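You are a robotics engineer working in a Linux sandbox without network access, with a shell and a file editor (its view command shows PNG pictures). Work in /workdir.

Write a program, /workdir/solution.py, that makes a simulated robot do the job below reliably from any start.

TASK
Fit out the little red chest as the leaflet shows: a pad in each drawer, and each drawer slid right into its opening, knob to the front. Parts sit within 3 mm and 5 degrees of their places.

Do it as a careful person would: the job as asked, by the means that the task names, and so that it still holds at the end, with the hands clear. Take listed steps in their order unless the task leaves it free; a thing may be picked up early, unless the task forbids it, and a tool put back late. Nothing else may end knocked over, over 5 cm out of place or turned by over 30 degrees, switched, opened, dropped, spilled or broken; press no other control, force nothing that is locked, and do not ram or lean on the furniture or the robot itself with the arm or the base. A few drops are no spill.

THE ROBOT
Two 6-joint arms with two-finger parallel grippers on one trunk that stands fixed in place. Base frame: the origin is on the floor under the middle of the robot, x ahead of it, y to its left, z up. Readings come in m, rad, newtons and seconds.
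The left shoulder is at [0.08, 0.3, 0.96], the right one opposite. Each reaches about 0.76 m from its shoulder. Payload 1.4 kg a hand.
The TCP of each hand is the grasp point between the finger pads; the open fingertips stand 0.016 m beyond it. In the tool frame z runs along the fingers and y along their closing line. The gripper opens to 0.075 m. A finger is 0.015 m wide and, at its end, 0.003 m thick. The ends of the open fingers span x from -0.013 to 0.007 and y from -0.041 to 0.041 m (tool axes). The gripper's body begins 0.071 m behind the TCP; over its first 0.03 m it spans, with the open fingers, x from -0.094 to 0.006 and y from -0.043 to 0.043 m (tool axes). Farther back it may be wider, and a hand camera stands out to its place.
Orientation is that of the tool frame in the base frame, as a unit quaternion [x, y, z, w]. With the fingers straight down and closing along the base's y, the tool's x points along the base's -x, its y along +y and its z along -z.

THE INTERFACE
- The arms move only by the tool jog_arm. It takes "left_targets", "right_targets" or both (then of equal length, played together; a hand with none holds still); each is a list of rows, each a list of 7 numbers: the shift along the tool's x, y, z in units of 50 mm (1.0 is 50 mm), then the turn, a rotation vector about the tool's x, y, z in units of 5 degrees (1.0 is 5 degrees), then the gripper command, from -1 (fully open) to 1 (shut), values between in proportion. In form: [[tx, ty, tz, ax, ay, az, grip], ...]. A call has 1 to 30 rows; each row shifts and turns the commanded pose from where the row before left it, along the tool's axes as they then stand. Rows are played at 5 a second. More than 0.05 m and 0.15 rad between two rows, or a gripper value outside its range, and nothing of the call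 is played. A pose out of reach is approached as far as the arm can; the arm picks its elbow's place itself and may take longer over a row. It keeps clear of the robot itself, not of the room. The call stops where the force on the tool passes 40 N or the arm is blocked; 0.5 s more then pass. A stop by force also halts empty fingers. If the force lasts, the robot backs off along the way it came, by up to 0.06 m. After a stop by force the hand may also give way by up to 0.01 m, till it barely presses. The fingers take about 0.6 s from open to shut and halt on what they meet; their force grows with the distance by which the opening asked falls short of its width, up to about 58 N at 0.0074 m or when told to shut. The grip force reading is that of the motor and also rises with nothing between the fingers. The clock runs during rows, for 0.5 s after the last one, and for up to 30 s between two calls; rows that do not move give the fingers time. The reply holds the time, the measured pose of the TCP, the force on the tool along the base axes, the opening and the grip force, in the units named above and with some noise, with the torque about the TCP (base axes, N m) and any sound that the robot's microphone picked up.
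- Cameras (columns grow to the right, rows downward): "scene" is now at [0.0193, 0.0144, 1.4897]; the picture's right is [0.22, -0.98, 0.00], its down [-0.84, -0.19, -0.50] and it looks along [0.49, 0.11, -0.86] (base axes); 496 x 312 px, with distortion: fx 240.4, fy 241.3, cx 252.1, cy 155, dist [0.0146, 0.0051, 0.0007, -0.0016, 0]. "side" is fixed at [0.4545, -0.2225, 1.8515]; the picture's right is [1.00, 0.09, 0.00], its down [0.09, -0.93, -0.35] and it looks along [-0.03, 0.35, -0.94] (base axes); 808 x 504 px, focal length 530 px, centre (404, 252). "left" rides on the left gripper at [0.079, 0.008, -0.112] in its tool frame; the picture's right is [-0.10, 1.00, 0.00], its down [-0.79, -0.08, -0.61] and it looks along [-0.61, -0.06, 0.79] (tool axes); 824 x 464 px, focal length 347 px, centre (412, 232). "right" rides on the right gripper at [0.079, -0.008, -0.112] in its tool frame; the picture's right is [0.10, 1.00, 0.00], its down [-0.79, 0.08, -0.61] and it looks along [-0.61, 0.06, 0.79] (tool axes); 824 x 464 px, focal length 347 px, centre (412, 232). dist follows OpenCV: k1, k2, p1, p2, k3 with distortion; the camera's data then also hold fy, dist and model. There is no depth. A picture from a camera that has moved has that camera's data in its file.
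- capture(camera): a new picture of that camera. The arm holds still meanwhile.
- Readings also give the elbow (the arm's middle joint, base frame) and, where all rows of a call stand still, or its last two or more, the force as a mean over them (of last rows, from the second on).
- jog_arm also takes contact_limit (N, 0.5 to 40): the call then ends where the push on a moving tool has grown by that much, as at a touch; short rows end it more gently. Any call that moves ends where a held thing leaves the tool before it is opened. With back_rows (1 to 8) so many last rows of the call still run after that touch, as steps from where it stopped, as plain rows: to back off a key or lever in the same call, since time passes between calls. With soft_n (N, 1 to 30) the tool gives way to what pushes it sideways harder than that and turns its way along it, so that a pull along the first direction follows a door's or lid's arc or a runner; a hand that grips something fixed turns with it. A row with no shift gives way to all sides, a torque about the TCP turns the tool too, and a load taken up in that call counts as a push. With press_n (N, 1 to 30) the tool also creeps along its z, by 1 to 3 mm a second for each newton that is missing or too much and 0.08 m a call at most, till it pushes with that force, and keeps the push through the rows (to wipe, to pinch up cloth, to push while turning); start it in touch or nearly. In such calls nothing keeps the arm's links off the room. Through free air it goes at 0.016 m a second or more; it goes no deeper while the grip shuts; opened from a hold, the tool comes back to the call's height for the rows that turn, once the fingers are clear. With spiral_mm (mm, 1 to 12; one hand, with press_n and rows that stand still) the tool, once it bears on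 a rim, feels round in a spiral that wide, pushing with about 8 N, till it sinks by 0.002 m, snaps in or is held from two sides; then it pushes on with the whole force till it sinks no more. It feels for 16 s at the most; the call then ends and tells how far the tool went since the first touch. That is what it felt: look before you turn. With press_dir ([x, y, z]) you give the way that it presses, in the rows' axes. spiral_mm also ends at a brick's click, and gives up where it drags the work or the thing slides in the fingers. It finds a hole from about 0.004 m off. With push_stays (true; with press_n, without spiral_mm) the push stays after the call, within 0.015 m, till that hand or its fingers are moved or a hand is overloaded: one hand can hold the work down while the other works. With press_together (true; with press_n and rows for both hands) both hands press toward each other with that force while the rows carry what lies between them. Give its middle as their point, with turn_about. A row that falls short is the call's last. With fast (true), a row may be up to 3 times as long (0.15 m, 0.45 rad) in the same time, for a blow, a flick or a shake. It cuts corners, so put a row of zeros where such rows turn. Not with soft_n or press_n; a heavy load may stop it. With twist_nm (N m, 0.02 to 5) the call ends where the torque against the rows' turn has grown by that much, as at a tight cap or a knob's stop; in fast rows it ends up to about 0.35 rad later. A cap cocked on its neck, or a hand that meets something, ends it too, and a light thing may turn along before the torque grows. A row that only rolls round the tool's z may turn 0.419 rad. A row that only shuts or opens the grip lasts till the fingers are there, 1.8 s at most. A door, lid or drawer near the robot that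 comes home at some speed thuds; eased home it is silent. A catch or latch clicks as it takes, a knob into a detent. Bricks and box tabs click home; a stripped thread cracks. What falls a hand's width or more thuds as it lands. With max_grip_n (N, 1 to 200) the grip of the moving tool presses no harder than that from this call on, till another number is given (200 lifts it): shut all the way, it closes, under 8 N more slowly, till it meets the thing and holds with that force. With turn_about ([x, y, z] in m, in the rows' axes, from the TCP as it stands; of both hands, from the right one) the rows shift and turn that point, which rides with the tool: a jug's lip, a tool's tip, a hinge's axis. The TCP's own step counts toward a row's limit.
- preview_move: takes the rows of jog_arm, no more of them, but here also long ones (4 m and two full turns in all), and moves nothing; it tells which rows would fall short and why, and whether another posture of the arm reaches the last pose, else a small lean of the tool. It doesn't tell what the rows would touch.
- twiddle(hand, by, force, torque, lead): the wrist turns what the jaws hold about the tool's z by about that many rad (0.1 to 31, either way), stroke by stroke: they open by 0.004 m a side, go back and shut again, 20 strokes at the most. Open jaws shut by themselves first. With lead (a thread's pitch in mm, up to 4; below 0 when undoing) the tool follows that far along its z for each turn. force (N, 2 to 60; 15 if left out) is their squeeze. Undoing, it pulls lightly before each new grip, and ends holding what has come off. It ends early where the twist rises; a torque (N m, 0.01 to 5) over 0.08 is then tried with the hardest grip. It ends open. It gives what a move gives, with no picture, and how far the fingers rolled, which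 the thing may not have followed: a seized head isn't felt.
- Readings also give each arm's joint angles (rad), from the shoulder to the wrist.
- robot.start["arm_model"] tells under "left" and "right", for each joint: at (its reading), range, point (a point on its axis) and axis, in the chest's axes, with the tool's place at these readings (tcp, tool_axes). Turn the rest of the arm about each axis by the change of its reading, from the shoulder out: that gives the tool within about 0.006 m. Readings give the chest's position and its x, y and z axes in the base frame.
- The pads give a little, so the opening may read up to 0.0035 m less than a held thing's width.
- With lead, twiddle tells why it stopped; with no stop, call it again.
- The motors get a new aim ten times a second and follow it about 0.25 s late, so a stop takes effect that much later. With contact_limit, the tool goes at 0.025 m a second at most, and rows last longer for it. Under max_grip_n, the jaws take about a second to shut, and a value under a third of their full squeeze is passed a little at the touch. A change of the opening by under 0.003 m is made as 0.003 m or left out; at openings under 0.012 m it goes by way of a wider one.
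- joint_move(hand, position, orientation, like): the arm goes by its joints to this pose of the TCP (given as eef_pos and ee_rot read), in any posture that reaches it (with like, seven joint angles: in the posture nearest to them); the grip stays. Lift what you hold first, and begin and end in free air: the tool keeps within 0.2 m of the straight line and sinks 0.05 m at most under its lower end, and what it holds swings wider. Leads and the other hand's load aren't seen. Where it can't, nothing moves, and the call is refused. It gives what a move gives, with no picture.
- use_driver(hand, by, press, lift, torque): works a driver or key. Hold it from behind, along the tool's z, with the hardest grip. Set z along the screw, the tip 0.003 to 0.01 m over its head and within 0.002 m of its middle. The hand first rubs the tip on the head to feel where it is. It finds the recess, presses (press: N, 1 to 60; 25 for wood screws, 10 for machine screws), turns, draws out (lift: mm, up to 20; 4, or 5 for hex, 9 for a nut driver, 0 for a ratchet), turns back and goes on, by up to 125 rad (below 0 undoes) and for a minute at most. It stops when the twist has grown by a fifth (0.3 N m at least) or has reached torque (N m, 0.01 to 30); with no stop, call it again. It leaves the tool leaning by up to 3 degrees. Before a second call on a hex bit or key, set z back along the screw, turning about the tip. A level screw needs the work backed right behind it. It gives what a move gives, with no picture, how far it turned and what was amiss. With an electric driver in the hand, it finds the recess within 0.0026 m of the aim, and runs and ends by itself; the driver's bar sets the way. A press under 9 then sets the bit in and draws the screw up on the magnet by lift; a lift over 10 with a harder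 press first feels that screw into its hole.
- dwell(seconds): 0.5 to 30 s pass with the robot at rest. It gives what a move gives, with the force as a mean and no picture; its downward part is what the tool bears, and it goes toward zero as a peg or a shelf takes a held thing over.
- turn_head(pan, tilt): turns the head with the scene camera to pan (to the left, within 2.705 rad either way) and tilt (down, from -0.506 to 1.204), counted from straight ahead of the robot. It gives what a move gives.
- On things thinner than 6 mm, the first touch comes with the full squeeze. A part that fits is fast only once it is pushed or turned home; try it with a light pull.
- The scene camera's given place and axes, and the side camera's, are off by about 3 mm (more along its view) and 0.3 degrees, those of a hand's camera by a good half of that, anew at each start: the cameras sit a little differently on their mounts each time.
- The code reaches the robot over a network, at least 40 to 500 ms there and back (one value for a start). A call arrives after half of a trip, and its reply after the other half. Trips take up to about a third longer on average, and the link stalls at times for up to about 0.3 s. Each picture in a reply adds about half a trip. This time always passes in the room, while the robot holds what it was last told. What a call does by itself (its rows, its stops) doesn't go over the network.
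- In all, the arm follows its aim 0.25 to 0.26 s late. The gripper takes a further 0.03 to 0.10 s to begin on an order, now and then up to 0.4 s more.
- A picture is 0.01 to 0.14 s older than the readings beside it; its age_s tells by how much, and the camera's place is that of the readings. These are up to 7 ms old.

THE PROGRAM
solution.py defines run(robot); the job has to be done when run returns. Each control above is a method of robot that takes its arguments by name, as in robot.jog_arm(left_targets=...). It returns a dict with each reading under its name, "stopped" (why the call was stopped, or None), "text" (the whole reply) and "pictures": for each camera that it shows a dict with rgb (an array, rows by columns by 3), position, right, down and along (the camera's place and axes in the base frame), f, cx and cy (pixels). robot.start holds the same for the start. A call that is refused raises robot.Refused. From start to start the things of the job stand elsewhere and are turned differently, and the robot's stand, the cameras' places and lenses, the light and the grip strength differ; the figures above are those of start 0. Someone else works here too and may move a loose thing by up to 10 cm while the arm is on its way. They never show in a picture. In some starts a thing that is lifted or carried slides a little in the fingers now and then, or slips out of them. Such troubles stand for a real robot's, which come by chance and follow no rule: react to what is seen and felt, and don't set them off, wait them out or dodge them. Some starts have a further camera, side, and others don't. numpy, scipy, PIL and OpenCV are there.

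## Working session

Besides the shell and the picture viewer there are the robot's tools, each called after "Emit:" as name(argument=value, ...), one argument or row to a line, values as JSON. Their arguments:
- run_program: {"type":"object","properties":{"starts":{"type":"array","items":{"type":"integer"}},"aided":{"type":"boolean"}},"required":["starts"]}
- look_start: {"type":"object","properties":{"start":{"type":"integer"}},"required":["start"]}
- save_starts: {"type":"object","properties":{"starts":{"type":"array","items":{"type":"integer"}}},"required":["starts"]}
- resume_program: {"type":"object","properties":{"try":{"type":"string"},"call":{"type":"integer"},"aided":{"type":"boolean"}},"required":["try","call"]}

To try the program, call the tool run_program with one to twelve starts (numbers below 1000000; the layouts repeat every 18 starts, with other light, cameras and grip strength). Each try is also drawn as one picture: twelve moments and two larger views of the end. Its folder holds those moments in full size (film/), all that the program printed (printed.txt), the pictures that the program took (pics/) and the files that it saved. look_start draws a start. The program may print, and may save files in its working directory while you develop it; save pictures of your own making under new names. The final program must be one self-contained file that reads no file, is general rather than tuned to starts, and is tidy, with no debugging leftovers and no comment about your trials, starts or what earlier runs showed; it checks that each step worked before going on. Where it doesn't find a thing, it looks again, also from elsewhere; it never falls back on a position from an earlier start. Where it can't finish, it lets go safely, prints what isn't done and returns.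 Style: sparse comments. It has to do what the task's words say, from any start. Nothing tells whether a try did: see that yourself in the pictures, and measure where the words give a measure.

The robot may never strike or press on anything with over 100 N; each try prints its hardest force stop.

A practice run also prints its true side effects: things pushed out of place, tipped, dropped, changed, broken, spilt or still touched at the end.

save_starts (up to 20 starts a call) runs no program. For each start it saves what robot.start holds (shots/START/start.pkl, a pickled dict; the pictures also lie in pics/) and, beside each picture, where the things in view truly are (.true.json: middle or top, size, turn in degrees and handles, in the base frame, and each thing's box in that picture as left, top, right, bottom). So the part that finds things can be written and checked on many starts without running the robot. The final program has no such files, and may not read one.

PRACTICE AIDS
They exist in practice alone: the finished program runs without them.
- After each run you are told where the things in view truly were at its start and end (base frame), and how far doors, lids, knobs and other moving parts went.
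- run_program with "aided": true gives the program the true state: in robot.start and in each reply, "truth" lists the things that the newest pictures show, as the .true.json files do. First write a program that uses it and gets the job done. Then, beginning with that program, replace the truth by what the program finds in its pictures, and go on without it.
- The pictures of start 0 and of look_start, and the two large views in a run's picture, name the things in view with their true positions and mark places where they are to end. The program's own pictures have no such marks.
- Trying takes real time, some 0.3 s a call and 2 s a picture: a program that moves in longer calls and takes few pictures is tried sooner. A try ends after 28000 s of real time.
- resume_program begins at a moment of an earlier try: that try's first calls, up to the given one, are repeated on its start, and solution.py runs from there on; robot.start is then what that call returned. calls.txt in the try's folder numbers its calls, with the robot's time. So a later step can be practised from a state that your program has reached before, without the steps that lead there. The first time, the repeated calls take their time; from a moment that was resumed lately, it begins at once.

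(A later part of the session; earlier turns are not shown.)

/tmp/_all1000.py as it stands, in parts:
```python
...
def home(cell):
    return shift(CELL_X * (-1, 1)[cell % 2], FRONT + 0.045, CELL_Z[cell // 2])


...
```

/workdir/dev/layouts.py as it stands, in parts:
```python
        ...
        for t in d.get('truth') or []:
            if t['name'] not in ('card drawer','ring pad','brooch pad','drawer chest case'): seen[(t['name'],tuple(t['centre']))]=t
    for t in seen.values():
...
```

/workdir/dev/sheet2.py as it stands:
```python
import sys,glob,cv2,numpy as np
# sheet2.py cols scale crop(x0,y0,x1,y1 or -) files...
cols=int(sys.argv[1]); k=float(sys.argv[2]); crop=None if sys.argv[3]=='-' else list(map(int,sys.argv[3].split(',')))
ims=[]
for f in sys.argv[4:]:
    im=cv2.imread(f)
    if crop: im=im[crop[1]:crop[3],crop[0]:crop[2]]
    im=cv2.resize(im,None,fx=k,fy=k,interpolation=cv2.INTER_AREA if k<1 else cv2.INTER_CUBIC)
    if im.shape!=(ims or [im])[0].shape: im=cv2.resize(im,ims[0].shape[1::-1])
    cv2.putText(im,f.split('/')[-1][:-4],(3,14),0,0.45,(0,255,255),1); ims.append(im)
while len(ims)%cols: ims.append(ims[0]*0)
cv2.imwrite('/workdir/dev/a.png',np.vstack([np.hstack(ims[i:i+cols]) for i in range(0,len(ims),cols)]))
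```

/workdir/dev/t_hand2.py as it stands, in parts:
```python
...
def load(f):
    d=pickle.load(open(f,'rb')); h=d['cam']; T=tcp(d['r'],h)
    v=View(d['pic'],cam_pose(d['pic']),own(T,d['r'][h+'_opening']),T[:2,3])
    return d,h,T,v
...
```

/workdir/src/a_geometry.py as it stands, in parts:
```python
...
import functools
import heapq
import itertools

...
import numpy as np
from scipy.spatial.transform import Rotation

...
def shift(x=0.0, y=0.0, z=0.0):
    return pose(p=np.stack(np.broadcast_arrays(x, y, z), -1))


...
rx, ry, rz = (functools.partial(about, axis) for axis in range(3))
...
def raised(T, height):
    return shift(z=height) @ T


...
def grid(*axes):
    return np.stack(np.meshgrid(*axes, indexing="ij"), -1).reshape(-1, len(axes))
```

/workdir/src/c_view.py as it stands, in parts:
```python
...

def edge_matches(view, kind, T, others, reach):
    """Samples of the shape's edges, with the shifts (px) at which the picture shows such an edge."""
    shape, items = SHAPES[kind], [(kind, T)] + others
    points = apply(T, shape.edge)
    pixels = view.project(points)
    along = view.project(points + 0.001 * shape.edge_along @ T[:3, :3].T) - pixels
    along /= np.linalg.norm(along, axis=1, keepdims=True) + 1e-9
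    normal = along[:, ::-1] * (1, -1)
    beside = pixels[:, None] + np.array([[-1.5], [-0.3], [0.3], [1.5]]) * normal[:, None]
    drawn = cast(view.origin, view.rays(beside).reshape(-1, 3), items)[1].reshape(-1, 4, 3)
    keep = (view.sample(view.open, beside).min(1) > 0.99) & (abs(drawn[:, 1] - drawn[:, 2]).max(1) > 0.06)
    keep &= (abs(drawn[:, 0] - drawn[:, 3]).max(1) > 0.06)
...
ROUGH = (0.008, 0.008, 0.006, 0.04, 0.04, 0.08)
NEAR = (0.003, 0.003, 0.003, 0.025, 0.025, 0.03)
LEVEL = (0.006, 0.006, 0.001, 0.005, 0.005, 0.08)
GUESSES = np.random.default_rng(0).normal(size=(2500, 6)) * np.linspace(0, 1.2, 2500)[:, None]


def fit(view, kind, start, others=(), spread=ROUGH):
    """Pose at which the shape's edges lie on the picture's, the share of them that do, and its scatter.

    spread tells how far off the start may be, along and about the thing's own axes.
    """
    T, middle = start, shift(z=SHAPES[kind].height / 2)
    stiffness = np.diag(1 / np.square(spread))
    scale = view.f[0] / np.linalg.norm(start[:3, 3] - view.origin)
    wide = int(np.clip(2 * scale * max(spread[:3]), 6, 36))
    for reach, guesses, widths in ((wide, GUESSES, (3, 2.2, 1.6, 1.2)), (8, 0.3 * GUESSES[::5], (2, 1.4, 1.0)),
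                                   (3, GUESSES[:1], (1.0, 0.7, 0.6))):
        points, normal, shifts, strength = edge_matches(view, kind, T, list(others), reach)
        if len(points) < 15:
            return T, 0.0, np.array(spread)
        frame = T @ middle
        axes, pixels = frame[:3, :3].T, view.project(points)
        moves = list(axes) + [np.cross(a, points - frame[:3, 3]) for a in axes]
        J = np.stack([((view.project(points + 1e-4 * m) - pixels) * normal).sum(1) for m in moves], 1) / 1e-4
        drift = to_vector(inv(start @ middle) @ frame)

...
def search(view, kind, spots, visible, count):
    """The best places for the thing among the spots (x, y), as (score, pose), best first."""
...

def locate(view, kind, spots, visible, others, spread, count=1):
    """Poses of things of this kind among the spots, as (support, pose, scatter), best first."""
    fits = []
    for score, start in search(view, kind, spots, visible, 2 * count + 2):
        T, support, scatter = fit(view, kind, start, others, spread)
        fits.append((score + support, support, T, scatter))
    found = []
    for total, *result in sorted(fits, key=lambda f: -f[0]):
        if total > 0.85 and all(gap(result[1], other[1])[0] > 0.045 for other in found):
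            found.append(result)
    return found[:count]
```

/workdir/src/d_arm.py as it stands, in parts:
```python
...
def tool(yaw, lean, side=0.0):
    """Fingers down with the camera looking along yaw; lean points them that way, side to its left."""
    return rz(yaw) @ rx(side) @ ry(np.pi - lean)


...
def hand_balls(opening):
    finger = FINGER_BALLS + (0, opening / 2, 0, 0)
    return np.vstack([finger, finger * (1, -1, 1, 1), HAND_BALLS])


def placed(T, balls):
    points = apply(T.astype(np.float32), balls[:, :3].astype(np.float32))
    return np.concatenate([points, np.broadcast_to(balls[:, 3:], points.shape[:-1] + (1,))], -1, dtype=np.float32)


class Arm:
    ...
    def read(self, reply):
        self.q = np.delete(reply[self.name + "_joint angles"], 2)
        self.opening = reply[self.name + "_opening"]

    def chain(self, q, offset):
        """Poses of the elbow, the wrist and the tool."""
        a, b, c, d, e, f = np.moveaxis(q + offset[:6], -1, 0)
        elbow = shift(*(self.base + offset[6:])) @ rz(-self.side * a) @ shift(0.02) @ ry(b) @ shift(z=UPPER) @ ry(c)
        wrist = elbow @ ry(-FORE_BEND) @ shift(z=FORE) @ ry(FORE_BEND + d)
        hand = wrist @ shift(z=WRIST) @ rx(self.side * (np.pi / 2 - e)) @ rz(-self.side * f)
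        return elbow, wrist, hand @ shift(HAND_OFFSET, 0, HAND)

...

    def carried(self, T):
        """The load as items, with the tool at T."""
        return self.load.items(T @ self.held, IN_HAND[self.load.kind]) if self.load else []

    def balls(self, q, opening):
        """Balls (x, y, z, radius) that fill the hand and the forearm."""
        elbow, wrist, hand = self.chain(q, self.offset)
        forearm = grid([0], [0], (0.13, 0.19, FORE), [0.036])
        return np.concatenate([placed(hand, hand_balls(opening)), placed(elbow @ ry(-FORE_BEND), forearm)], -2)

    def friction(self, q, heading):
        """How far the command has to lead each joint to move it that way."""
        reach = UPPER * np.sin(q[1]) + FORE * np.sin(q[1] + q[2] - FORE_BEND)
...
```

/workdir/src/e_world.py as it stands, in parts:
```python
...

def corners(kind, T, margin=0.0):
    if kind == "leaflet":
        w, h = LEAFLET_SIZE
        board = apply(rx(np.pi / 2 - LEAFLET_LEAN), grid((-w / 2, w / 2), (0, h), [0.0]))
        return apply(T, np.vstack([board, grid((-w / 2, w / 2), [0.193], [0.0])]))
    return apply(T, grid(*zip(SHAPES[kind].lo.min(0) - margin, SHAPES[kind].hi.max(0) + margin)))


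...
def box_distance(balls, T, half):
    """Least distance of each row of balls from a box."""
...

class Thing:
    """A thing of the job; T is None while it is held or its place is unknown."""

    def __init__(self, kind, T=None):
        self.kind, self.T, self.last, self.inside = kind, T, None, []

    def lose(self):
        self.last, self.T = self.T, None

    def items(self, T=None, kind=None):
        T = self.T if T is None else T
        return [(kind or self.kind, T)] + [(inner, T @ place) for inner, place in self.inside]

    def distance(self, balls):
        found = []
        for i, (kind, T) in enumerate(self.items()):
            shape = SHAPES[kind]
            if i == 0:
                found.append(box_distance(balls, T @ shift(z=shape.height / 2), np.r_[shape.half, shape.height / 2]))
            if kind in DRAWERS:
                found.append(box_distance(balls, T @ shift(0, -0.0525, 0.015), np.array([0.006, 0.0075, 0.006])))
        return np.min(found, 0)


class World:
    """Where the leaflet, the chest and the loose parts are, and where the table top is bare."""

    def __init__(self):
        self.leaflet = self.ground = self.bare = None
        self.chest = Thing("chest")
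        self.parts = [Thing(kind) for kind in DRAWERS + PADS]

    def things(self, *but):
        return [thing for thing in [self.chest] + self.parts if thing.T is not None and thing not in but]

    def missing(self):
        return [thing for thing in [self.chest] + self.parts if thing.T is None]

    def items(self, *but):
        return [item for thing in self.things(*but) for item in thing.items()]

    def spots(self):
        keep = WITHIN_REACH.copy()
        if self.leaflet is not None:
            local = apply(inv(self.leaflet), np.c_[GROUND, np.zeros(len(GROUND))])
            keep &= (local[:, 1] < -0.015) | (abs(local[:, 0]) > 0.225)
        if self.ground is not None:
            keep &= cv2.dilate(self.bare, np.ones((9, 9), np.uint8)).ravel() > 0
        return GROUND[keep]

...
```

```bash
cd /workdir/runs/015_start13; cat log.txt | cut -c1-200 | sed 's/ sd \[.*//; s/drawer chest case/chest/'
```

```text
      fit black 0.55 moved 13.2 6.3 -8.0 / 3.8 -2.2 1.1
      fit black 0.55 moved 2.2 -4.7 -7.9 / 3.8 -2.2 -0.2
      fit black 0.09 moved -11.1 2.7 -2.7 / 0.9 0.1 3.5
 at -0.3 -0.3 1.7 / -0.1 0.1 0.3
 grip 0.0323 8.0 0.1 -1.3 3.1 / -0.0 -0.1 0.4
 grip 0.0323
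      fit squeezed black 0.46 moved 0.8 -3.9 1.2 / -0.7 -0.4 -0.2
     true brooch pad [0.53, 0.199, 0.788] 84.0 1 [0.777, 0.8]
 held -3.5 1.0 -1.5 / -0.3 -0.8 0.0
      fit yellow 0.79 moved -4.6 2.3 -0.4 / -2.2 1.4 -0.8
      fit yellow 0.79 moved 0.4 0.2 -0.3 / -2.3 1.4 1.1
      fit yellow 0.32 moved 2.1 2.0 -2.5 / -1.5 -2.0 -2.4
     true brooch pad [0.38, 0.176, 0.775] 90.0 1 [0.763, 0.787]
     true card drawer [0.372, 0.175, 0.755] -90.0 0 [0.74, 0.77]
      fit yellow 0.59 moved -6.8 5.0 1.2 / 0.1 0.3 0.6
      fit yellow 0.59 moved 0.3 0.1 1.0 / -0.7 0.7 0.2
      fit yellow 0.24 moved -2.1 -1.4 0.5 / -0.8 -0.2 0.3
     true brooch pad [0.382, 0.182, 0.754] 90.0 0 [0.743, 0.765]
     true card drawer [0.374, 0.182, 0.755] -90.0 0 [0.74, 0.77]
      fit black 0.18 moved -2.5 3.2 3.5 / 0.5 -0.1 -0.1
      fit yellow 0.68 moved 0.9 0.3 -1.4 / 0.1 -0.1 -0.1
      fit yellow 0.69 moved 0.8 4.2 -1.0 / -0.5 0.2 0.1
      fit yellow 0.27 moved -3.8 -0.1 -0.3 / -0.6 0.7 -2.8
 at 0.1 0.2 -0.5 / 0.1 -0.1 0.1
 grip 0.0542 12.2 1.2 0.5 0.2 / -0.0 -0.3 -0.2
 grip 0.0542
      fit yellow 0.64 moved 0.3 3.7 -0.3 / -0.3 0.0 -0.4
     true brooch pad [0.383, 0.182, 0.796] 90.0 0 [0.785, 0.807]
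     true card drawer [0.375, 0.182, 0.797] -90.0 0 [0.782, 0.812]
 held -3.2 -0.2 2.6 / 0.0 0.4 0.2
      fit chest 0.74 moved 3.5 -1.0 3.3 / 0.2 -0.6 0.3
      fit chest 0.74 moved 4.7 4.2 3.3 / 0.2 -0.6 0.7
      fit chest 0.13 moved 4.5 12.6 -3.1 / 1.3 -0.4 3.9
      fit yellow 0.62 moved -0.1 1.4 0.1 / 0.6 0.2 0.1
      fit chest 0.75 moved -2.3 0.7 -1.8 / 0.1 0.1 0.2
p0 40 corner [ -3.3 -22.8   6. ] [7.1 0.6 7.6] force [-0.4, -0.5, 2.4]
     true chest [0.547, 0.065, 0.785] -98.0 0 [0.74, 0.831]
     true brooch pad [0.42, 0.048, 0.774] 89.0 7 [0.758, 0.79]
     true card drawer [0.413, 0.048, 0.774] -91.0 7 [0.753, 0.796]
      fit yellow 0.70 moved 0.0 0.8 -0.0 / 0.3 -0.1 -0.0
      fit chest 0.76 moved 0.6 -0.2 -0.1 / 0.1 0.0 0.2
p1 46 corner [-7.3 -7.5  4.7] [7.  0.3 7.4] force [0.6, -1.1, -3.0]
     true chest [0.547, 0.065, 0.785] -98.0 0 [0.74, 0.831]
     true brooch pad [0.436, 0.049, 0.773] 90.0 7 [0.757, 0.789]
     true card drawer [0.429, 0.049, 0.773] -90.0 7 [0.751, 0.794]
      fit yellow 0.66 moved 0.0 0.1 -0.0 / 0.0 -0.1 -0.0
      fit chest 0.63 moved -0.1 -0.2 -0.1 / 0.0 0.1 -0.2
p2 48 corner [-5.9  5.8  5. ] [6.7 0.3 8. ] force [-4.8, 3.5, 1.6]
     true chest [0.547, 0.065, 0.785] -98.0 0 [0.74, 0.831]
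     true brooch pad [0.448, 0.046, 0.773] 90.0 7 [0.757, 0.789]
     true card drawer [0.441, 0.046, 0.773] -90.0 7 [0.752, 0.794]
      fit yellow 0.53 moved -0.0 -0.8 0.1 / -0.2 0.0 0.0
      fit chest 0.75 moved 3.0 -0.5 0.5 / 0.3 0.1 -0.2
p3 50 corner [-6.4  3.9 -0.8] [6.3 0.9 7.4] force [-4.5, 5.1, 3.5]
     true chest [0.547, 0.065, 0.785] -98.0 0 [0.74, 0.831]
     true brooch pad [0.448, 0.046, 0.768] 90.0 7 [0.752, 0.784]
     true card drawer [0.441, 0.047, 0.768] -90.0 7 [0.747, 0.789]
      fit yellow 0.54 moved 0.0 -0.9 0.4 / 0.3 -0.1 0.0
      fit chest 0.68 moved 1.6 0.0 0.2 / -0.1 -0.1 0.2
p4 52 corner [-1.7  7.3 -0.2] [6.4 0.4 7.3] force [-3.6, 2.8, 0.5]
     true chest [0.548, 0.065, 0.785] -97.0 0 [0.74, 0.831]
     true brooch pad [0.451, 0.041, 0.769] 90.0 7 [0.753, 0.785]
     true card drawer [0.444, 0.041, 0.769] -90.0 7 [0.748, 0.79]
      fit yellow 0.48 moved 0.0 -1.1 0.8 / 0.7 -0.1 0.0
      fit chest 0.62 moved 1.3 0.9 0.1 / -0.3 0.0 0.6
p5 54 corner [-0.6 13.   0.3] [ 4.3 -0.3  1.8] force [-3.3, 1.7, 1.3]
     true chest [0.548, 0.065, 0.785] -97.0 0 [0.74, 0.831]
     true brooch pad [0.461, 0.043, 0.771] 85.0 5 [0.757, 0.786]
     true card drawer [0.454, 0.043, 0.772] -95.0 5 [0.752, 0.791]
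      fit yellow 0.40 moved -0.0 -1.1 0.9 / 0.8 -0.1 0.0
      fit chest 0.62 moved 1.0 1.0 0.4 / -0.3 0.1 0.6
p6 56 corner [-1.4 21.   0.3] [ 1.6 -0.4 -0.3] force [-3.6, 2.6, 1.4]
     true chest [0.548, 0.065, 0.785] -97.0 0 [0.74, 0.831]
     true brooch pad [0.471, 0.044, 0.773] 83.0 2 [0.761, 0.786]
     true card drawer [0.464, 0.045, 0.774] -97.0 2 [0.757, 0.791]
      fit yellow 0.28 moved -0.2 -1.0 0.3 / 0.4 -0.0 0.2
      fit chest 0.64 moved 1.4 1.2 0.4 / -0.4 0.1 0.5
p7 58 corner [-1.5 42.3 -0.9] [ 0.6 -0.4 -0.5] force [-3.6, 2.4, 0.2]
     true chest [0.549, 0.065, 0.785] -97.0 0 [0.74, 0.831]
     true brooch pad [0.492, 0.042, 0.774] 82.0 1 [0.762, 0.786]
     true card drawer [0.485, 0.043, 0.775] -98.0 1 [0.758, 0.791]
     true ring pad [0.503, -0.094, 0.751] -104.0 0 [0.74, 0.762]
     true chest [0.549, 0.065, 0.785] -97.0 0 [0.74, 0.831]
     true brooch pad [0.493, 0.042, 0.774] 82.0 2 [0.761, 0.786]
     true card drawer [0.485, 0.043, 0.775] -98.0 2 [0.758, 0.791]
poke -0.01 -1.6 -1.8 -0.7 / 0.1 -0.2 0.0 [-3.7, 1.5, 1.7] 0.9599]
chest axes: [[1.0, 0.0, 0.0], [0.0, 1.0, 0.0], [0.0, 0.0, 1.0]]
head pan, tilt: [0.0, 1.051]
     true chest [0.55, 0.065, 0.785] -96.0 0 [0.74, 0.831]
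     true brooch pad [0.529, 0.036, 0.774] 83.0 0 [0.763, 0.785]
     true card drawer [0.522, 0.037, 0.775] -97.0 0 [0.76, 0.79]
poke 0.0 -1.5 -1.9 -2.0 / 0.2 -0.3 0.1 [-3.5, 1.8, 2.1] 0.9599]
chest axes: [[1.0, 0.0, 0.0], [0.0, 1.0, 0.0], [0.0, 0.0, 1.0]]
head pan, tilt: [0.0, 1.051]
     true chest [0.55, 0.065, 0.785] -96.0 0 [0.74, 0.831]
     true brooch pad [0.538, 0.035, 0.774] 82.0 0 [0.763, 0.785]
     true card drawer [0.531, 0.036, 0.775] -97.0 0 [0.76, 0.79]
poke 0.004 0.2 -2.2 -1.3 / 0.0 -0.1 0.2 [-5.7, 3.6, -0.5] 0.9599]
chest axes: [[1.0, 0.0, 0.0], [0.0, 1.0, 0.0], [0.0, 0.0, 1.0]]
head pan, tilt: [0.0, 1.051]
     true chest [0.55, 0.065, 0.785] -96.0 0 [0.74, 0.831]
     true brooch pad [0.541, 0.035, 0.774] 83.0 0 [0.763, 0.785]
     true card drawer [0.535, 0.036, 0.775] -97.0 0 [0.76, 0.79]
      fit black 0.52 moved 8.3 -6.4 3.0 / -2.6 1.1 -0.0
      fit black 0.52 moved -1.7 -1.7 3.0 / -2.6 1.1 -2.8
      fit black 0.29 moved 3.3 0.0 1.5 / -0.2 -0.0 -11.9
 at 1.3 -0.2 0.6 / -0.0 0.0 0.1
 grip 0.0335 6.6 -1.3 -0.8 -1.0 / -0.3 -0.2 0.5
 grip 0.0335
      fit squeezed black 0.51 moved -0.4 -0.8 -3.9 / -0.7 0.2 -0.8
     true brooch pad [0.579, -0.285, 0.789] -64.0 0 [0.778, 0.801]
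 held -0.4 0.0 3.3 / 0.5 -0.7 0.6
      fit teal 0.78 moved -4.9 1.1 0.3 / 2.1 -0.0 -0.5
      fit teal 0.78 moved 0.2 0.3 0.3 / 2.1 -0.0 0.5
      fit teal 0.32 moved 2.8 -1.0 -0.3 / -0.2 -2.4 4.7
     true card drawer [0.441, -0.248, 0.755] -92.0 0 [0.74, 0.77]
     true brooch pad [0.448, -0.248, 0.778] -92.0 1 [0.766, 0.789]
      fit teal 0.60 moved 2.2 0.3 -0.2 / -0.1 0.1 0.0
      fit teal 0.60 moved -0.8 0.2 0.2 / 0.5 0.0 -0.0
      fit teal 0.25 moved 0.4 -1.7 1.6 / -0.1 1.4 0.1
     true card drawer [0.441, -0.248, 0.755] -92.0 0 [0.74, 0.77]
     true brooch pad [0.449, -0.248, 0.754] -92.0 0 [0.743, 0.765]
      fit black 0.48 moved 0.4 -0.1 0.9 / -0.3 0.2 0.3
      fit teal 0.68 moved -0.5 -0.2 0.9 / 0.1 -0.0 0.1
      fit teal 0.67 moved -0.4 -2.2 0.9 / 0.5 0.0 1.3
      fit teal 0.25 moved 0.1 0.4 -0.3 / 0.1 0.9 -2.2
 at 1.3 -1.0 0.4 / 0.4 0.5 -0.0
 grip 0.0545 10.5 1.3 -1.1 0.9 / 0.2 0.2 -0.0
 grip 0.0545
      fit teal 0.64 moved 1.1 2.5 -1.3 / -0.4 -0.1 0.2
     true card drawer [0.443, -0.249, 0.796] -91.0 0 [0.781, 0.811]
     true brooch pad [0.45, -0.249, 0.795] -91.0 0 [0.784, 0.806]
 held -3.1 -0.2 1.8 / -0.4 -0.1 -0.1
      fit chest 0.53 moved -1.6 1.7 -0.6 / -0.0 1.0 0.8
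      fit chest 0.27 moved 9.8 17.2 -1.6 / -0.2 1.6 -6.2
      fit chest 0.35 moved 3.0 15.5 -2.1 / -1.9 -0.7 -3.4
      play 113 3 dq [ -1. -30. -62.  67.   9.  -2.] left [ -4. -11. -29.   9.   7.  -4.] at [430. 177. 848.] q3 0.72
      fit teal 0.56 moved 0.2 0.6 0.2 / 0.5 -0.4 -0.3
      fit chest 0.70 moved -0.4 -0.0 -0.1 / 0.2 0.0 -0.1
p0 116 corner [ -7.  -22.5   8.6] [7.3 0.6 7.1] force [0.6, 2.6, 0.6]
     true chest [0.55, 0.065, 0.785] -96.0 0 [0.74, 0.831]
     true card drawer [0.425, 0.109, 0.777] -89.0 7 [0.755, 0.798]
     true brooch pad [0.542, 0.035, 0.774] 83.0 0 [0.763, 0.785]
     true card drawer [0.535, 0.036, 0.775] -97.0 0 [0.76, 0.79]
     true brooch pad [0.433, 0.109, 0.776] -89.0 7 [0.76, 0.793]
      fit teal 0.56 moved 0.0 0.7 0.0 / 0.3 -0.2 -0.2
      fit chest 0.67 moved 0.4 -0.4 1.3 / -0.4 0.4 -0.9
p1 118 corner [-4.2 -7.8  4.6] [ 7.6 -0.   8. ] force [-0.5, 1.3, 0.1]
     true chest [0.55, 0.065, 0.785] -96.0 0 [0.74, 0.831]
     true card drawer [0.438, 0.105, 0.774] -89.0 7 [0.752, 0.795]
     true brooch pad [0.542, 0.035, 0.774] 83.0 0 [0.763, 0.785]
     true card drawer [0.535, 0.036, 0.775] -97.0 0 [0.76, 0.79]
     true brooch pad [0.446, 0.106, 0.774] -89.0 7 [0.758, 0.789]
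      fit teal 0.52 moved 0.0 -0.0 0.0 / 0.0 -0.1 -0.1
      fit chest 0.55 moved 0.5 -0.2 0.0 / -0.2 0.3 -0.4
p2 120 corner [-4.8  5.6  3.4] [7.  0.2 7.5] force [-3.8, -5.4, 1.2]
     true chest [0.55, 0.065, 0.785] -96.0 0 [0.74, 0.831]
     true card drawer [0.452, 0.105, 0.774] -90.0 6 [0.753, 0.795]
     true brooch pad [0.542, 0.035, 0.774] 83.0 0 [0.763, 0.785]
     true card drawer [0.535, 0.036, 0.775] -97.0 0 [0.76, 0.79]
     true brooch pad [0.459, 0.105, 0.774] -90.0 6 [0.758, 0.789]
      fit teal 0.45 moved -0.0 -0.6 0.0 / -0.2 0.2 0.1
      fit chest 0.56 moved 0.6 1.4 0.3 / 0.2 -0.4 0.4
p3 122 corner [-3.9  3.9 -0.4] [6.7 1.4 6.9] force [2.7, 5.7, -2.2]
     true chest [0.55, 0.065, 0.785] -96.0 0 [0.74, 0.831]
     true card drawer [0.451, 0.104, 0.769] -90.0 7 [0.748, 0.791]
     true brooch pad [0.542, 0.035, 0.774] 83.0 0 [0.763, 0.785]
     true card drawer [0.535, 0.036, 0.775] -97.0 0 [0.76, 0.79]
     true brooch pad [0.458, 0.104, 0.769] -90.0 7 [0.753, 0.785]
      fit teal 0.43 moved 0.0 -0.8 0.1 / -0.1 0.2 0.2
      fit chest 0.53 moved 0.0 0.3 -1.0 / 0.3 -0.2 1.0
p4 124 corner [-1.3  7.5  0.2] [5.6 1.  6.6] force [-2.3, -1.3, 0.9]
     true chest [0.55, 0.065, 0.785] -96.0 0 [0.74, 0.831]
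     true card drawer [0.454, 0.101, 0.771] -89.0 6 [0.75, 0.792]
     true brooch pad [0.542, 0.035, 0.774] 83.0 0 [0.763, 0.785]
     true card drawer [0.535, 0.036, 0.775] -97.0 0 [0.76, 0.79]
     true brooch pad [0.462, 0.101, 0.771] -89.0 6 [0.755, 0.786]
      fit teal 0.37 moved -0.0 -1.0 0.1 / -0.2 0.2 0.2
      fit chest 0.45 moved 0.6 0.2 -1.5 / -0.0 0.1 0.0
p5 126 corner [-0.8 10.9 -1. ] [2.4 0.2 2.9] force [-3.2, -6.0, 0.4]
     true chest [0.55, 0.065, 0.785] -96.0 0 [0.74, 0.831]
     true card drawer [0.462, 0.104, 0.774] -94.0 3 [0.756, 0.791]
     true brooch pad [0.542, 0.035, 0.774] 83.0 0 [0.763, 0.785]
     true card drawer [0.535, 0.036, 0.775] -97.0 0 [0.76, 0.79]
     true brooch pad [0.469, 0.104, 0.773] -94.0 3 [0.76, 0.786]
      fit teal 0.33 moved -0.1 -1.0 0.2 / -0.1 0.2 0.4
      fit chest 0.45 moved 0.8 1.3 -1.8 / 0.4 -0.5 0.6
p6 128 corner [-0.5 22.4  0.4] [-0.   0.6 -0.1] force [-5.5, -7.9, 0.4]
     true chest [0.55, 0.065, 0.785] -96.0 0 [0.74, 0.831]
     true card drawer [0.476, 0.104, 0.776] -97.0 1 [0.76, 0.791]
     true brooch pad [0.542, 0.035, 0.774] 83.0 0 [0.763, 0.785]
     true card drawer [0.535, 0.036, 0.775] -97.0 0 [0.76, 0.79]
     true brooch pad [0.483, 0.104, 0.775] -97.0 1 [0.763, 0.786]
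      fit teal 0.24 moved 0.0 -0.9 0.2 / 0.0 0.2 0.2
      fit chest 0.38 moved 0.0 0.9 -1.1 / 0.2 -0.4 0.9
p7 130 corner [ 1.  44.2 -0.5] [-0.4  0.5 -0.8] force [-6.1, -6.6, 0.0]
     true chest [0.551, 0.065, 0.785] -97.0 0 [0.74, 0.831]
     true card drawer [0.496, 0.102, 0.776] -97.0 1 [0.76, 0.792]
     true brooch pad [0.542, 0.035, 0.774] 82.0 0 [0.763, 0.785]
     true card drawer [0.535, 0.036, 0.775] -98.0 0 [0.76, 0.79]
     true brooch pad [0.504, 0.101, 0.775] -97.0 1 [0.763, 0.787]
     true chest [0.551, 0.065, 0.785] -97.0 0 [0.74, 0.831]
     true card drawer [0.496, 0.102, 0.775] -97.0 2 [0.758, 0.791]
     true brooch pad [0.542, 0.035, 0.774] 82.0 0 [0.763, 0.785]
     true card drawer [0.535, 0.036, 0.775] -98.0 0 [0.76, 0.79]
     true brooch pad [0.503, 0.101, 0.774] -97.0 2 [0.761, 0.786]
poke -0.01 -1.2 0.3 -0.5 / -0.3 -0.3 0.4 [-4.7, -6.1, 0.8] 0.9599]
chest axes: [[1.0, 0.0, 0.0], [0.0, 1.0, 0.0], [0.0, 0.0, 1.0]]
head pan, tilt: [0.0, 1.051]
     true chest [0.551, 0.065, 0.785] -97.0 0 [0.74, 0.831]
     true card drawer [0.532, 0.099, 0.775] -97.0 0 [0.76, 0.79]
     true brooch pad [0.542, 0.035, 0.774] 82.0 0 [0.763, 0.785]
     true card drawer [0.535, 0.036, 0.775] -98.0 0 [0.76, 0.79]
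     true brooch pad [0.539, 0.098, 0.774] -97.0 0 [0.763, 0.785]
poke 0.0 -1.1 1.1 -0.9 / -0.4 -0.2 0.3 [-0.2, 1.5, 0.6] 0.9599]
chest axes: [[1.0, 0.0, 0.0], [0.0, 1.0, 0.0], [0.0, 0.0, 1.0]]
head pan, tilt: [0.0, 1.051]
     true chest [0.551, 0.065, 0.785] -97.0 0 [0.74, 0.831]
     true card drawer [0.542, 0.098, 0.775] -97.0 0 [0.76, 0.79]
     true brooch pad [0.542, 0.035, 0.774] 82.0 0 [0.763, 0.785]
     true card drawer [0.535, 0.036, 0.775] -98.0 0 [0.76, 0.79]
     true brooch pad [0.549, 0.097, 0.774] -97.0 0 [0.763, 0.785]
poke 0.004 -1.4 0.8 -1.5 / -0.6 -0.2 0.3 [-6.5, -6.2, 1.0] 0.9599]
chest axes: [[1.0, 0.0, 0.0], [0.0, 1.0, 0.0], [0.0, 0.0, 1.0]]
head pan, tilt: [0.0, 1.051]
     true chest [0.551, 0.065, 0.785] -97.0 0 [0.74, 0.831]
     true card drawer [0.546, 0.098, 0.775] -97.0 0 [0.76, 0.79]
     true brooch pad [0.542, 0.035, 0.774] 82.0 0 [0.763, 0.785]
     true card drawer [0.535, 0.036, 0.775] -98.0 0 [0.76, 0.79]
     true brooch pad [0.552, 0.097, 0.774] -97.0 0 [0.763, 0.785]
```

```bash
cd /workdir/runs/015_start13
ls v*; python /workdir/dev/sheet2.py 4 0.7 100,0,750,464 v002* v004* v006* v007* v012* v013* v016* v020* v022* v028* v029* v032*
```

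```text
v001_held.jpg
v002_in.jpg
v003_held.jpg
v004_chest.jpg
v005_p0.jpg
v006_p1.jpg
v007_p2.jpg
v008_p3.jpg
v009_p4.jpg
v010_p5.jpg
v011_p6.jpg
v012_p7.jpg
v013_k0.jpg
v014_k.jpg
v015_k.jpg
v016_k.jpg
v017_held.jpg
v018_in.jpg
v019_held.jpg
v020_chest.jpg
v021_p0.jpg
v022_p1.jpg
v023_p2.jpg
v024_p3.jpg
v025_p4.jpg
v026_p5.jpg
v027_p6.jpg
v028_p7.jpg
v029_k0.jpg
v030_k.jpg
v031_k.jpg
v032_k.jpg
```

View /workdir/dev/a.png

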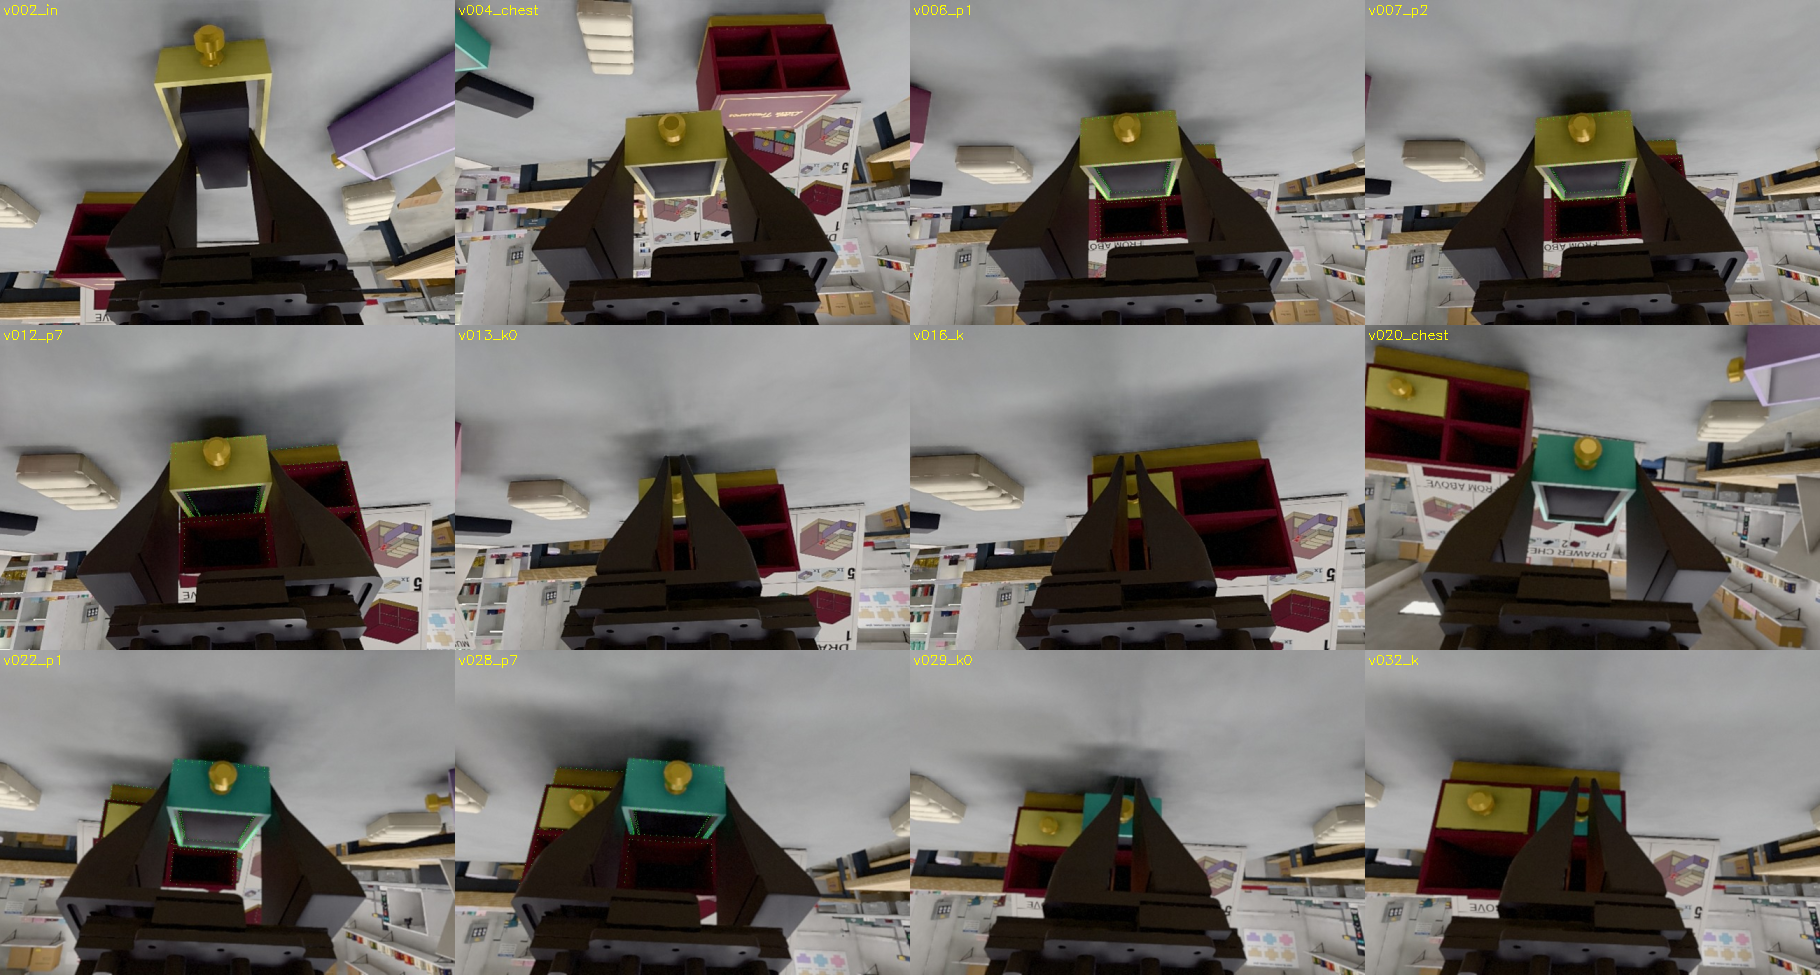

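```bash
cd /workdir; python - <<'E'
p='src/c_view.py'; s=open(p).read()
s=s.replace('''def edge_matches(view, kind, T, others, reach):
    """Samples of the shape's edges, with the shifts (px) at which the picture shows such an edge."""
    shape, items = SHAPES[kind], [(kind, T)] + others
''','''def edge_matches(view, items, reach):
    """Samples of the first item's edges, with the shifts (px) at which the picture shows such an edge."""
    shape, T = SHAPES[items[0][0]], items[0][1]
''')
s=s.replace('''def fit(view, kind, start, others=(), spread=ROUGH):
    """Pose at which the shape's edges lie on the picture's, the share of them that do, and its scatter.
''','''def fit(view, thing, start, others, spread):
    """Pose at which the thing's edges lie on the picture's, the share of them that do, and its scatter.
''')
s=s.replace("shift(z=SHAPES[kind].height / 2)\n    stiffness","shift(z=SHAPES[thing.kind].height / 2)\n    stiffness")
s=s.replace("edge_matches(view, kind, T, list(others), reach)","edge_matches(view, thing.items(T) + others, reach)")
s=s.replace('''LEVEL = (0.006, 0.006, 0.001, 0.005, 0.005, 0.08)
''','''LEVEL = (0.006, 0.006, 0.001, 0.005, 0.005, 0.08)
GRIPPED = (0.0015, 0.005, 0.005, 0.08, 0.015, 0.015)
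DRAWN = (0.0008, 0.008, 0.0008, 0.008, 0.003, 0.008)
''')
i=s.index("def locate(")
s=s[:i]+'''def locate(view, thing, spots, visible, others, spread):
    """The thing's pose, if the picture shows it at one of the spots."""
    best, found = 0.85, None
    for score, start in search(view, thing.kind, spots, visible, 5):
        T, support, _ = fit(view, thing, start, others, spread)
        if score + support > best:
            best, found = score + support, T
    return found
'''
open(p,'w').write(s)

p='src/d_arm.py'; s=open(p).read()
s=s.replace('''    def carried(self, T):
        """The load as items, with the tool at T."""
        return self.load.items(T @ self.held, IN_HAND[self.load.kind]) if self.load else []
''','''    def carried(self, T):
        """The load as items, with the tool at T."""
        return self.load.squeezed().items(T @ self.held) if self.load else []

    def solids(self):
        """Convex solids that cover the arm, as another camera sees it."""
        elbow, wrist, hand = (T[:3, 3] for T in self.chain(self.q, self.offset))
        cube, balls = grid(*[(-1, 1)] * 3), placed(self.pose, hand_balls(self.opening))
        links = [np.vstack([a + 0.06 * cube, b + 0.06 * cube]) for a, b in ((self.base, elbow), (elbow, wrist))]
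        links.append((balls[:, None, :3] + (balls[:, None, 3:] + 0.008) * cube).reshape(-1, 3))
        return links + [corners(*item, 0.008) for item in self.carried(self.pose)]
''')
s=s.replace("elbow, wrist, hand = (T[:3, 3] for T in self.chain(self.q, self.offset))","elbow, wrist, _ = (T[:3, 3] for T in self.chain(self.q, self.offset))")
open(p,'w').write(s)

p='src/e_world.py'; s=open(p).read()
i=s.index("class Thing:"); j=s.index("    def spots(self):")
s=s[:i]+'''class Thing:
    """A thing of the job, with what is inside it; T is None while it is held or its place is unknown."""

    def __init__(self, kind, inside=()):
        self.kind, self.inside, self.T, self.last = kind, list(inside), None, None

    def lose(self):
        self.last, self.T = self.T, None

    def squeezed(self):
        return Thing(IN_HAND[self.kind], self.inside)

    def items(self, T=None):
        T = self.T if T is None else T
        return [(self.kind, T)] + [(kind, T @ place) for kind, place in self.inside]

    def distance(self, balls):
        found = []
        for kind, T in self.items():
            shape = SHAPES[kind]
            if kind == self.kind or kind in DRAWERS:
                found.append(box_distance(balls, T @ shift(z=shape.height / 2), np.r_[shape.half, shape.height / 2]))
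            if kind in DRAWERS:
                found.append(box_distance(balls, T @ shift(0, -0.0525, 0.015), np.array([0.006, 0.0075, 0.006])))
        return np.min(found, 0)


class World:
    """Where the leaflet, the chest and the loose parts are, and where the table top is bare."""

    def __init__(self):
        self.leaflet = self.ground = self.bare = None
        self.chest, self.drawers = Thing("chest"), [Thing(kind) for kind in DRAWERS]
        self.parts = self.drawers + [Thing(kind) for kind in PADS]
        self.out = []

    def set_in(self, cell, out):
        """Note that this cell's drawer is in the chest and stands out by so much."""
        self.out[cell:cell + 1] = [out]
        self.parts = [part for part in self.parts if part is not self.drawers[cell]]
        self.chest.inside = [item for i, out in enumerate(self.out)
                             for item in self.drawers[i].items(home(i) @ shift(y=-out))]

    def things(self, *but):
        return [thing for thing in [self.chest] + self.parts if thing.T is not None and thing not in but]

    def items(self, *but):
        return [item for thing in self.things(*but) for item in thing.items()]

'''+s[j:]
s=s.replace('''def corners(kind, T, margin=0.0):''','''def home(cell):
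    return shift(CELL_X * (-1, 1)[cell % 2], FRONT + 0.045, CELL_Z[cell // 2])


def corners(kind, T, margin=0.0):''')
open(p,'w').write(s)
p='src/a_geometry.py'; s=open(p).read()
s=s.replace("import heapq\n","").replace("from scipy.spatial.transform","from scipy.spatial import cKDTree\nfrom scipy.spatial.transform")
open(p,'w').write(s)
E
cat > src/g_motions.py <<'E'


# ---------------------------------------------------------------- the hand's paths round the things

SHUT, PUSH_HEIGHT = 0.002, 0.026
TIP = shift(0.003, 0, -0.016)


def grasp_pose(tips, end, lean, back):
    """The tool in a part's frame: fingers on its long sides, the camera facing that end of it."""
    sin, cos = np.sin(lean), np.cos(lean)
    at = shift(0, -end * (back + 0.010 * sin + 0.003 * cos), tips + 0.016 * cos + 0.003 * sin)
    return at @ tool(end * np.pi / 2, lean)


DRAWER_STYLES = [(1, 0.55, 0.03), (1, 0.75, 0.03), (1, 0.3, 0.03), (1, 0.3, 0), (1, 0.55, 0), (1, 0, 0),
                 (-1, 0.55, 0.03), (-1, 0.75, 0.03), (-1, 0.3, 0.03), (-1, 0.3, 0), (-1, 0.55, 0), (-1, 0, 0)]
PAD_STYLES = [(end, *style) for end in (1, -1)
              for style in ((0.3, 0), (0.55, 0), (0, 0), (0.3, 0.02), (0.55, 0.02), (0.8, 0.02))]
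GRASPS = {**dict.fromkeys(DRAWERS, np.array([grasp_pose(0.007, *style) for style in DRAWER_STYLES])),
          **dict.fromkeys(PADS, np.array([grasp_pose(0.010, *style) for style in PAD_STYLES]))}
OPENING = {**dict.fromkeys(DRAWERS, 0.072), **dict.fromkeys(PADS, 0.066)}
SLIDING_GRASPS = 2


def descent(T):
    return np.stack([raised(T, 0.035), T], -3)


def filling(end):
    """A pad's poses in its drawer's frame: one end dips in and finds its wall, then the other follows."""
    inside, depth, pitch = np.array([(0.008, -0.018, 0.2), (0.008, 0.008, 0.2), (-0.002, 0.008, 0.2),
                                     (-0.004, 0.007, 0)]).T
    return shift(0, end * (0.042 - inside), 0.030 - depth) @ rx(-end * pitch) @ shift(y=-end * 0.0415)


FILLINGS = np.array([filling(end) @ rz(yaw) for end in (1, -1) for yaw in (0, np.pi)])


def sliding(cell, side):
    """A drawer's poses in the chest's frame: a lower corner enters first and settles into the cell's."""
    wall, depth, floor, yaw, pitch = np.array([
        (0.005, -0.022, 0.006, 0.13, 0.12), (0.005, -0.008, 0.005, 0.13, 0.12), (0.005, 0.005, 0.005, 0.13, 0.12),
        (0.001, 0.005, -0.001, 0.13, 0.12), (-0.0015, 0.009, -0.001, 0.13, 0.1), (-0.001, 0.015, -0.001, 0.04, 0.05),
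        (0.0, 0.026, 0.0, 0, 0.01), (0.0007, 0.053, 0.0005, 0, 0)]).T
    corner = home(cell) @ shift(side * (CELL_HALF - wall), depth - 0.045, floor)
    return corner @ rz(side * yaw) @ rx(pitch) @ shift(-side * 0.028, -0.045)


SLIDINGS = np.array([[sliding(cell, side) for side in (1, -1)] for cell in range(4)])


def poking(cell, out):
    """The tool's poses in the chest's frame as the edge of the shut fingers pushes a knob home."""
    fingers = tool(np.pi / 2, np.array([[0.6], [0.78]])) @ shift(0.016, 0, -0.0085)
    return home(cell) @ shift(0, np.array([-out - 0.014, 0.006]) - 0.060, 0.015) @ fingers


def pointing(yaw, lean, roll):
    """The tool with the tip of its shut fingers at the origin."""
    return tool(yaw, lean) @ rz(roll) @ TIP


def push_hands():
    """Tool poses that touch the plane x = 0 with the fingertips alone."""
    hands = raised(pointing(*grid((0, 0.7, -0.7), (0.25, 0.5, 0.8), (0, 0.9, -0.9, 1.7, -1.7, np.pi)).T), PUSH_HEIGHT)
    x, _, z, r = np.moveaxis(placed(hands, hand_balls(SHUT)), -1, 0)
    low, high = (np.where(part, x + r, -1).max(1) for part in (z < 0.045, (z > 0.06) & (z - r < 0.1)))
    return (shift(-low) @ hands)[(high < low - 0.006) & ((z - r).min(1) > 0.018)]


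def push_strokes():
    """Places on the chest's back and sides to push at, and how the chest then moves (vx, vy, turn)."""
    frames, twists = [], []
    for yaw, depth, width in ((-np.pi / 2, 0.047, 0.048), (0, 0.0635, 0.032), (np.pi, 0.0635, 0.032)):
        for aside, slant in ((0, 0), (1, 0), (1, 0.3), (-1, 0), (-1, -0.3)):
            frames.append(rz(yaw) @ shift(-depth, aside * width))
            force = rz(yaw + slant)[:2, 0]
            turn = (frames[-1][0, 3] * force[1] - frames[-1][1, 3] * force[0]) / 0.05 ** 2
            twists.append(np.r_[force, turn] / np.hypot(1 / 0.035, turn / 0.45))
    return np.array(frames), np.array(twists)


PUSH_HANDS, (PUSH_FRAMES, PUSH_TWISTS) = push_hands(), push_strokes()


def pushed(twist, share):
    vx, vy, turn = np.moveaxis(twist * np.asarray(share)[..., None], -1, 0)
    return rz(turn / 2) @ shift(vx * np.sinc(turn / 2 / np.pi), vy * np.sinc(turn / 2 / np.pi)) @ rz(turn / 2)
E
cd dev; python - <<'E'
from lib import *
print(len(PUSH_HANDS))
P=grid((0, 0.7, -0.7), (0.25, 0.5, 0.8), (0, 0.9, -0.9, 1.7, -1.7, np.pi))
H=raised(pointing(*P.T),PUSH_HEIGHT)
print([tuple(np.round(P[np.abs(H[:,:3,:3]-h[:3,:3]).sum((1,2)).argmin()],1).tolist()) for h in PUSH_HANDS])
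w=World(); w.chest.T=np.eye(4)
for c in range(4):
    print(c,[ (w.chest.distance(placed(SLIDINGS[c][s]@GRASPS['teal'][g],hand_balls(0.068))).min()*1000).round(1) for s in (0,1) for g in (0,1,2)], 'low',[(placed(SLIDINGS[c][0]@GRASPS['teal'][g],hand_balls(0.068))@(0,0,1,-1)).min().round(3) for g in (0,1)],'poke',(w.chest.distance(placed(poking(c,0.04),hand_balls(SHUT)))*1000).round(1).ravel())
    w.set_in(c,0)
for k in ('teal','black'): print([(placed(G,hand_balls(0.07))[64:]@(0,0,1,-1)).min().round(3) for G in GRASPS[k][:6]])
print(PUSH_TWISTS[:10]*(1000,1000,57))
E
```

```text
15
[(0.0, 0.2, 3.1), (0.0, 0.5, 3.1), (0.0, 0.8, 0.9), (0.0, 0.8, -0.9), (0.0, 0.8, 1.7), (0.0, 0.8, -1.7), (0.0, 0.8, 3.1), (0.7, 0.5, 3.1), (0.7, 0.8, -0.9), (0.7, 0.8, -1.7), (0.7, 0.8, 3.1), (-0.7, 0.5, 3.1), (-0.7, 0.8, 0.9), (-0.7, 0.8, 1.7), (-0.7, 0.8, 3.1)]
0 [np.float32(7.2), np.float32(13.2), np.float32(-1.0), np.float32(7.2), np.float32(13.2), np.float32(-1.0)] low [np.float64(0.017), np.float64(0.017)] poke [40.   6.8 40.   8.5]
1 [np.float32(7.2), np.float32(13.2), np.float32(-1.0), np.float32(7.2), np.float32(13.2), np.float32(-1.0)] low [np.float64(0.017), np.float64(0.017)] poke [40.   6.8 40.   8.5]
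2 [np.float32(9.5), np.float32(13.2), np.float32(4.2), np.float32(9.5), np.float32(13.2), np.float32(4.2)] low [np.float64(0.053), np.float64(0.053)] poke [40.   7.1 40.   8.5]
3 [np.float32(9.5), np.float32(13.2), np.float32(4.2), np.float32(9.5), np.float32(13.2), np.float32(4.2)] low [np.float64(0.053), np.float64(0.053)] poke [40.   7.1 40.   8.5]
[np.float64(0.056), np.float64(0.028), np.float64(0.086), np.float64(0.086), np.float64(0.056), np.float64(0.088)]
[np.float64(0.089), np.float64(0.059), np.float64(0.091), np.float64(0.089), np.float64(0.059), np.float64(0.023)]
[[  0.   -35.     0.  ]
 [  0.   -19.47 -21.31]
 [  4.9  -15.84 -22.59]
 [  0.   -19.47  21.31]
 [ -4.9  -15.84  22.59]
 [ 35.     0.    -0.  ]
 [ 24.8    0.   -18.1 ]
 [ 18.25   5.65 -21.49]
 [ 24.8    0.    18.1 ]
 [ 18.25  -5.65  21.49]]
```

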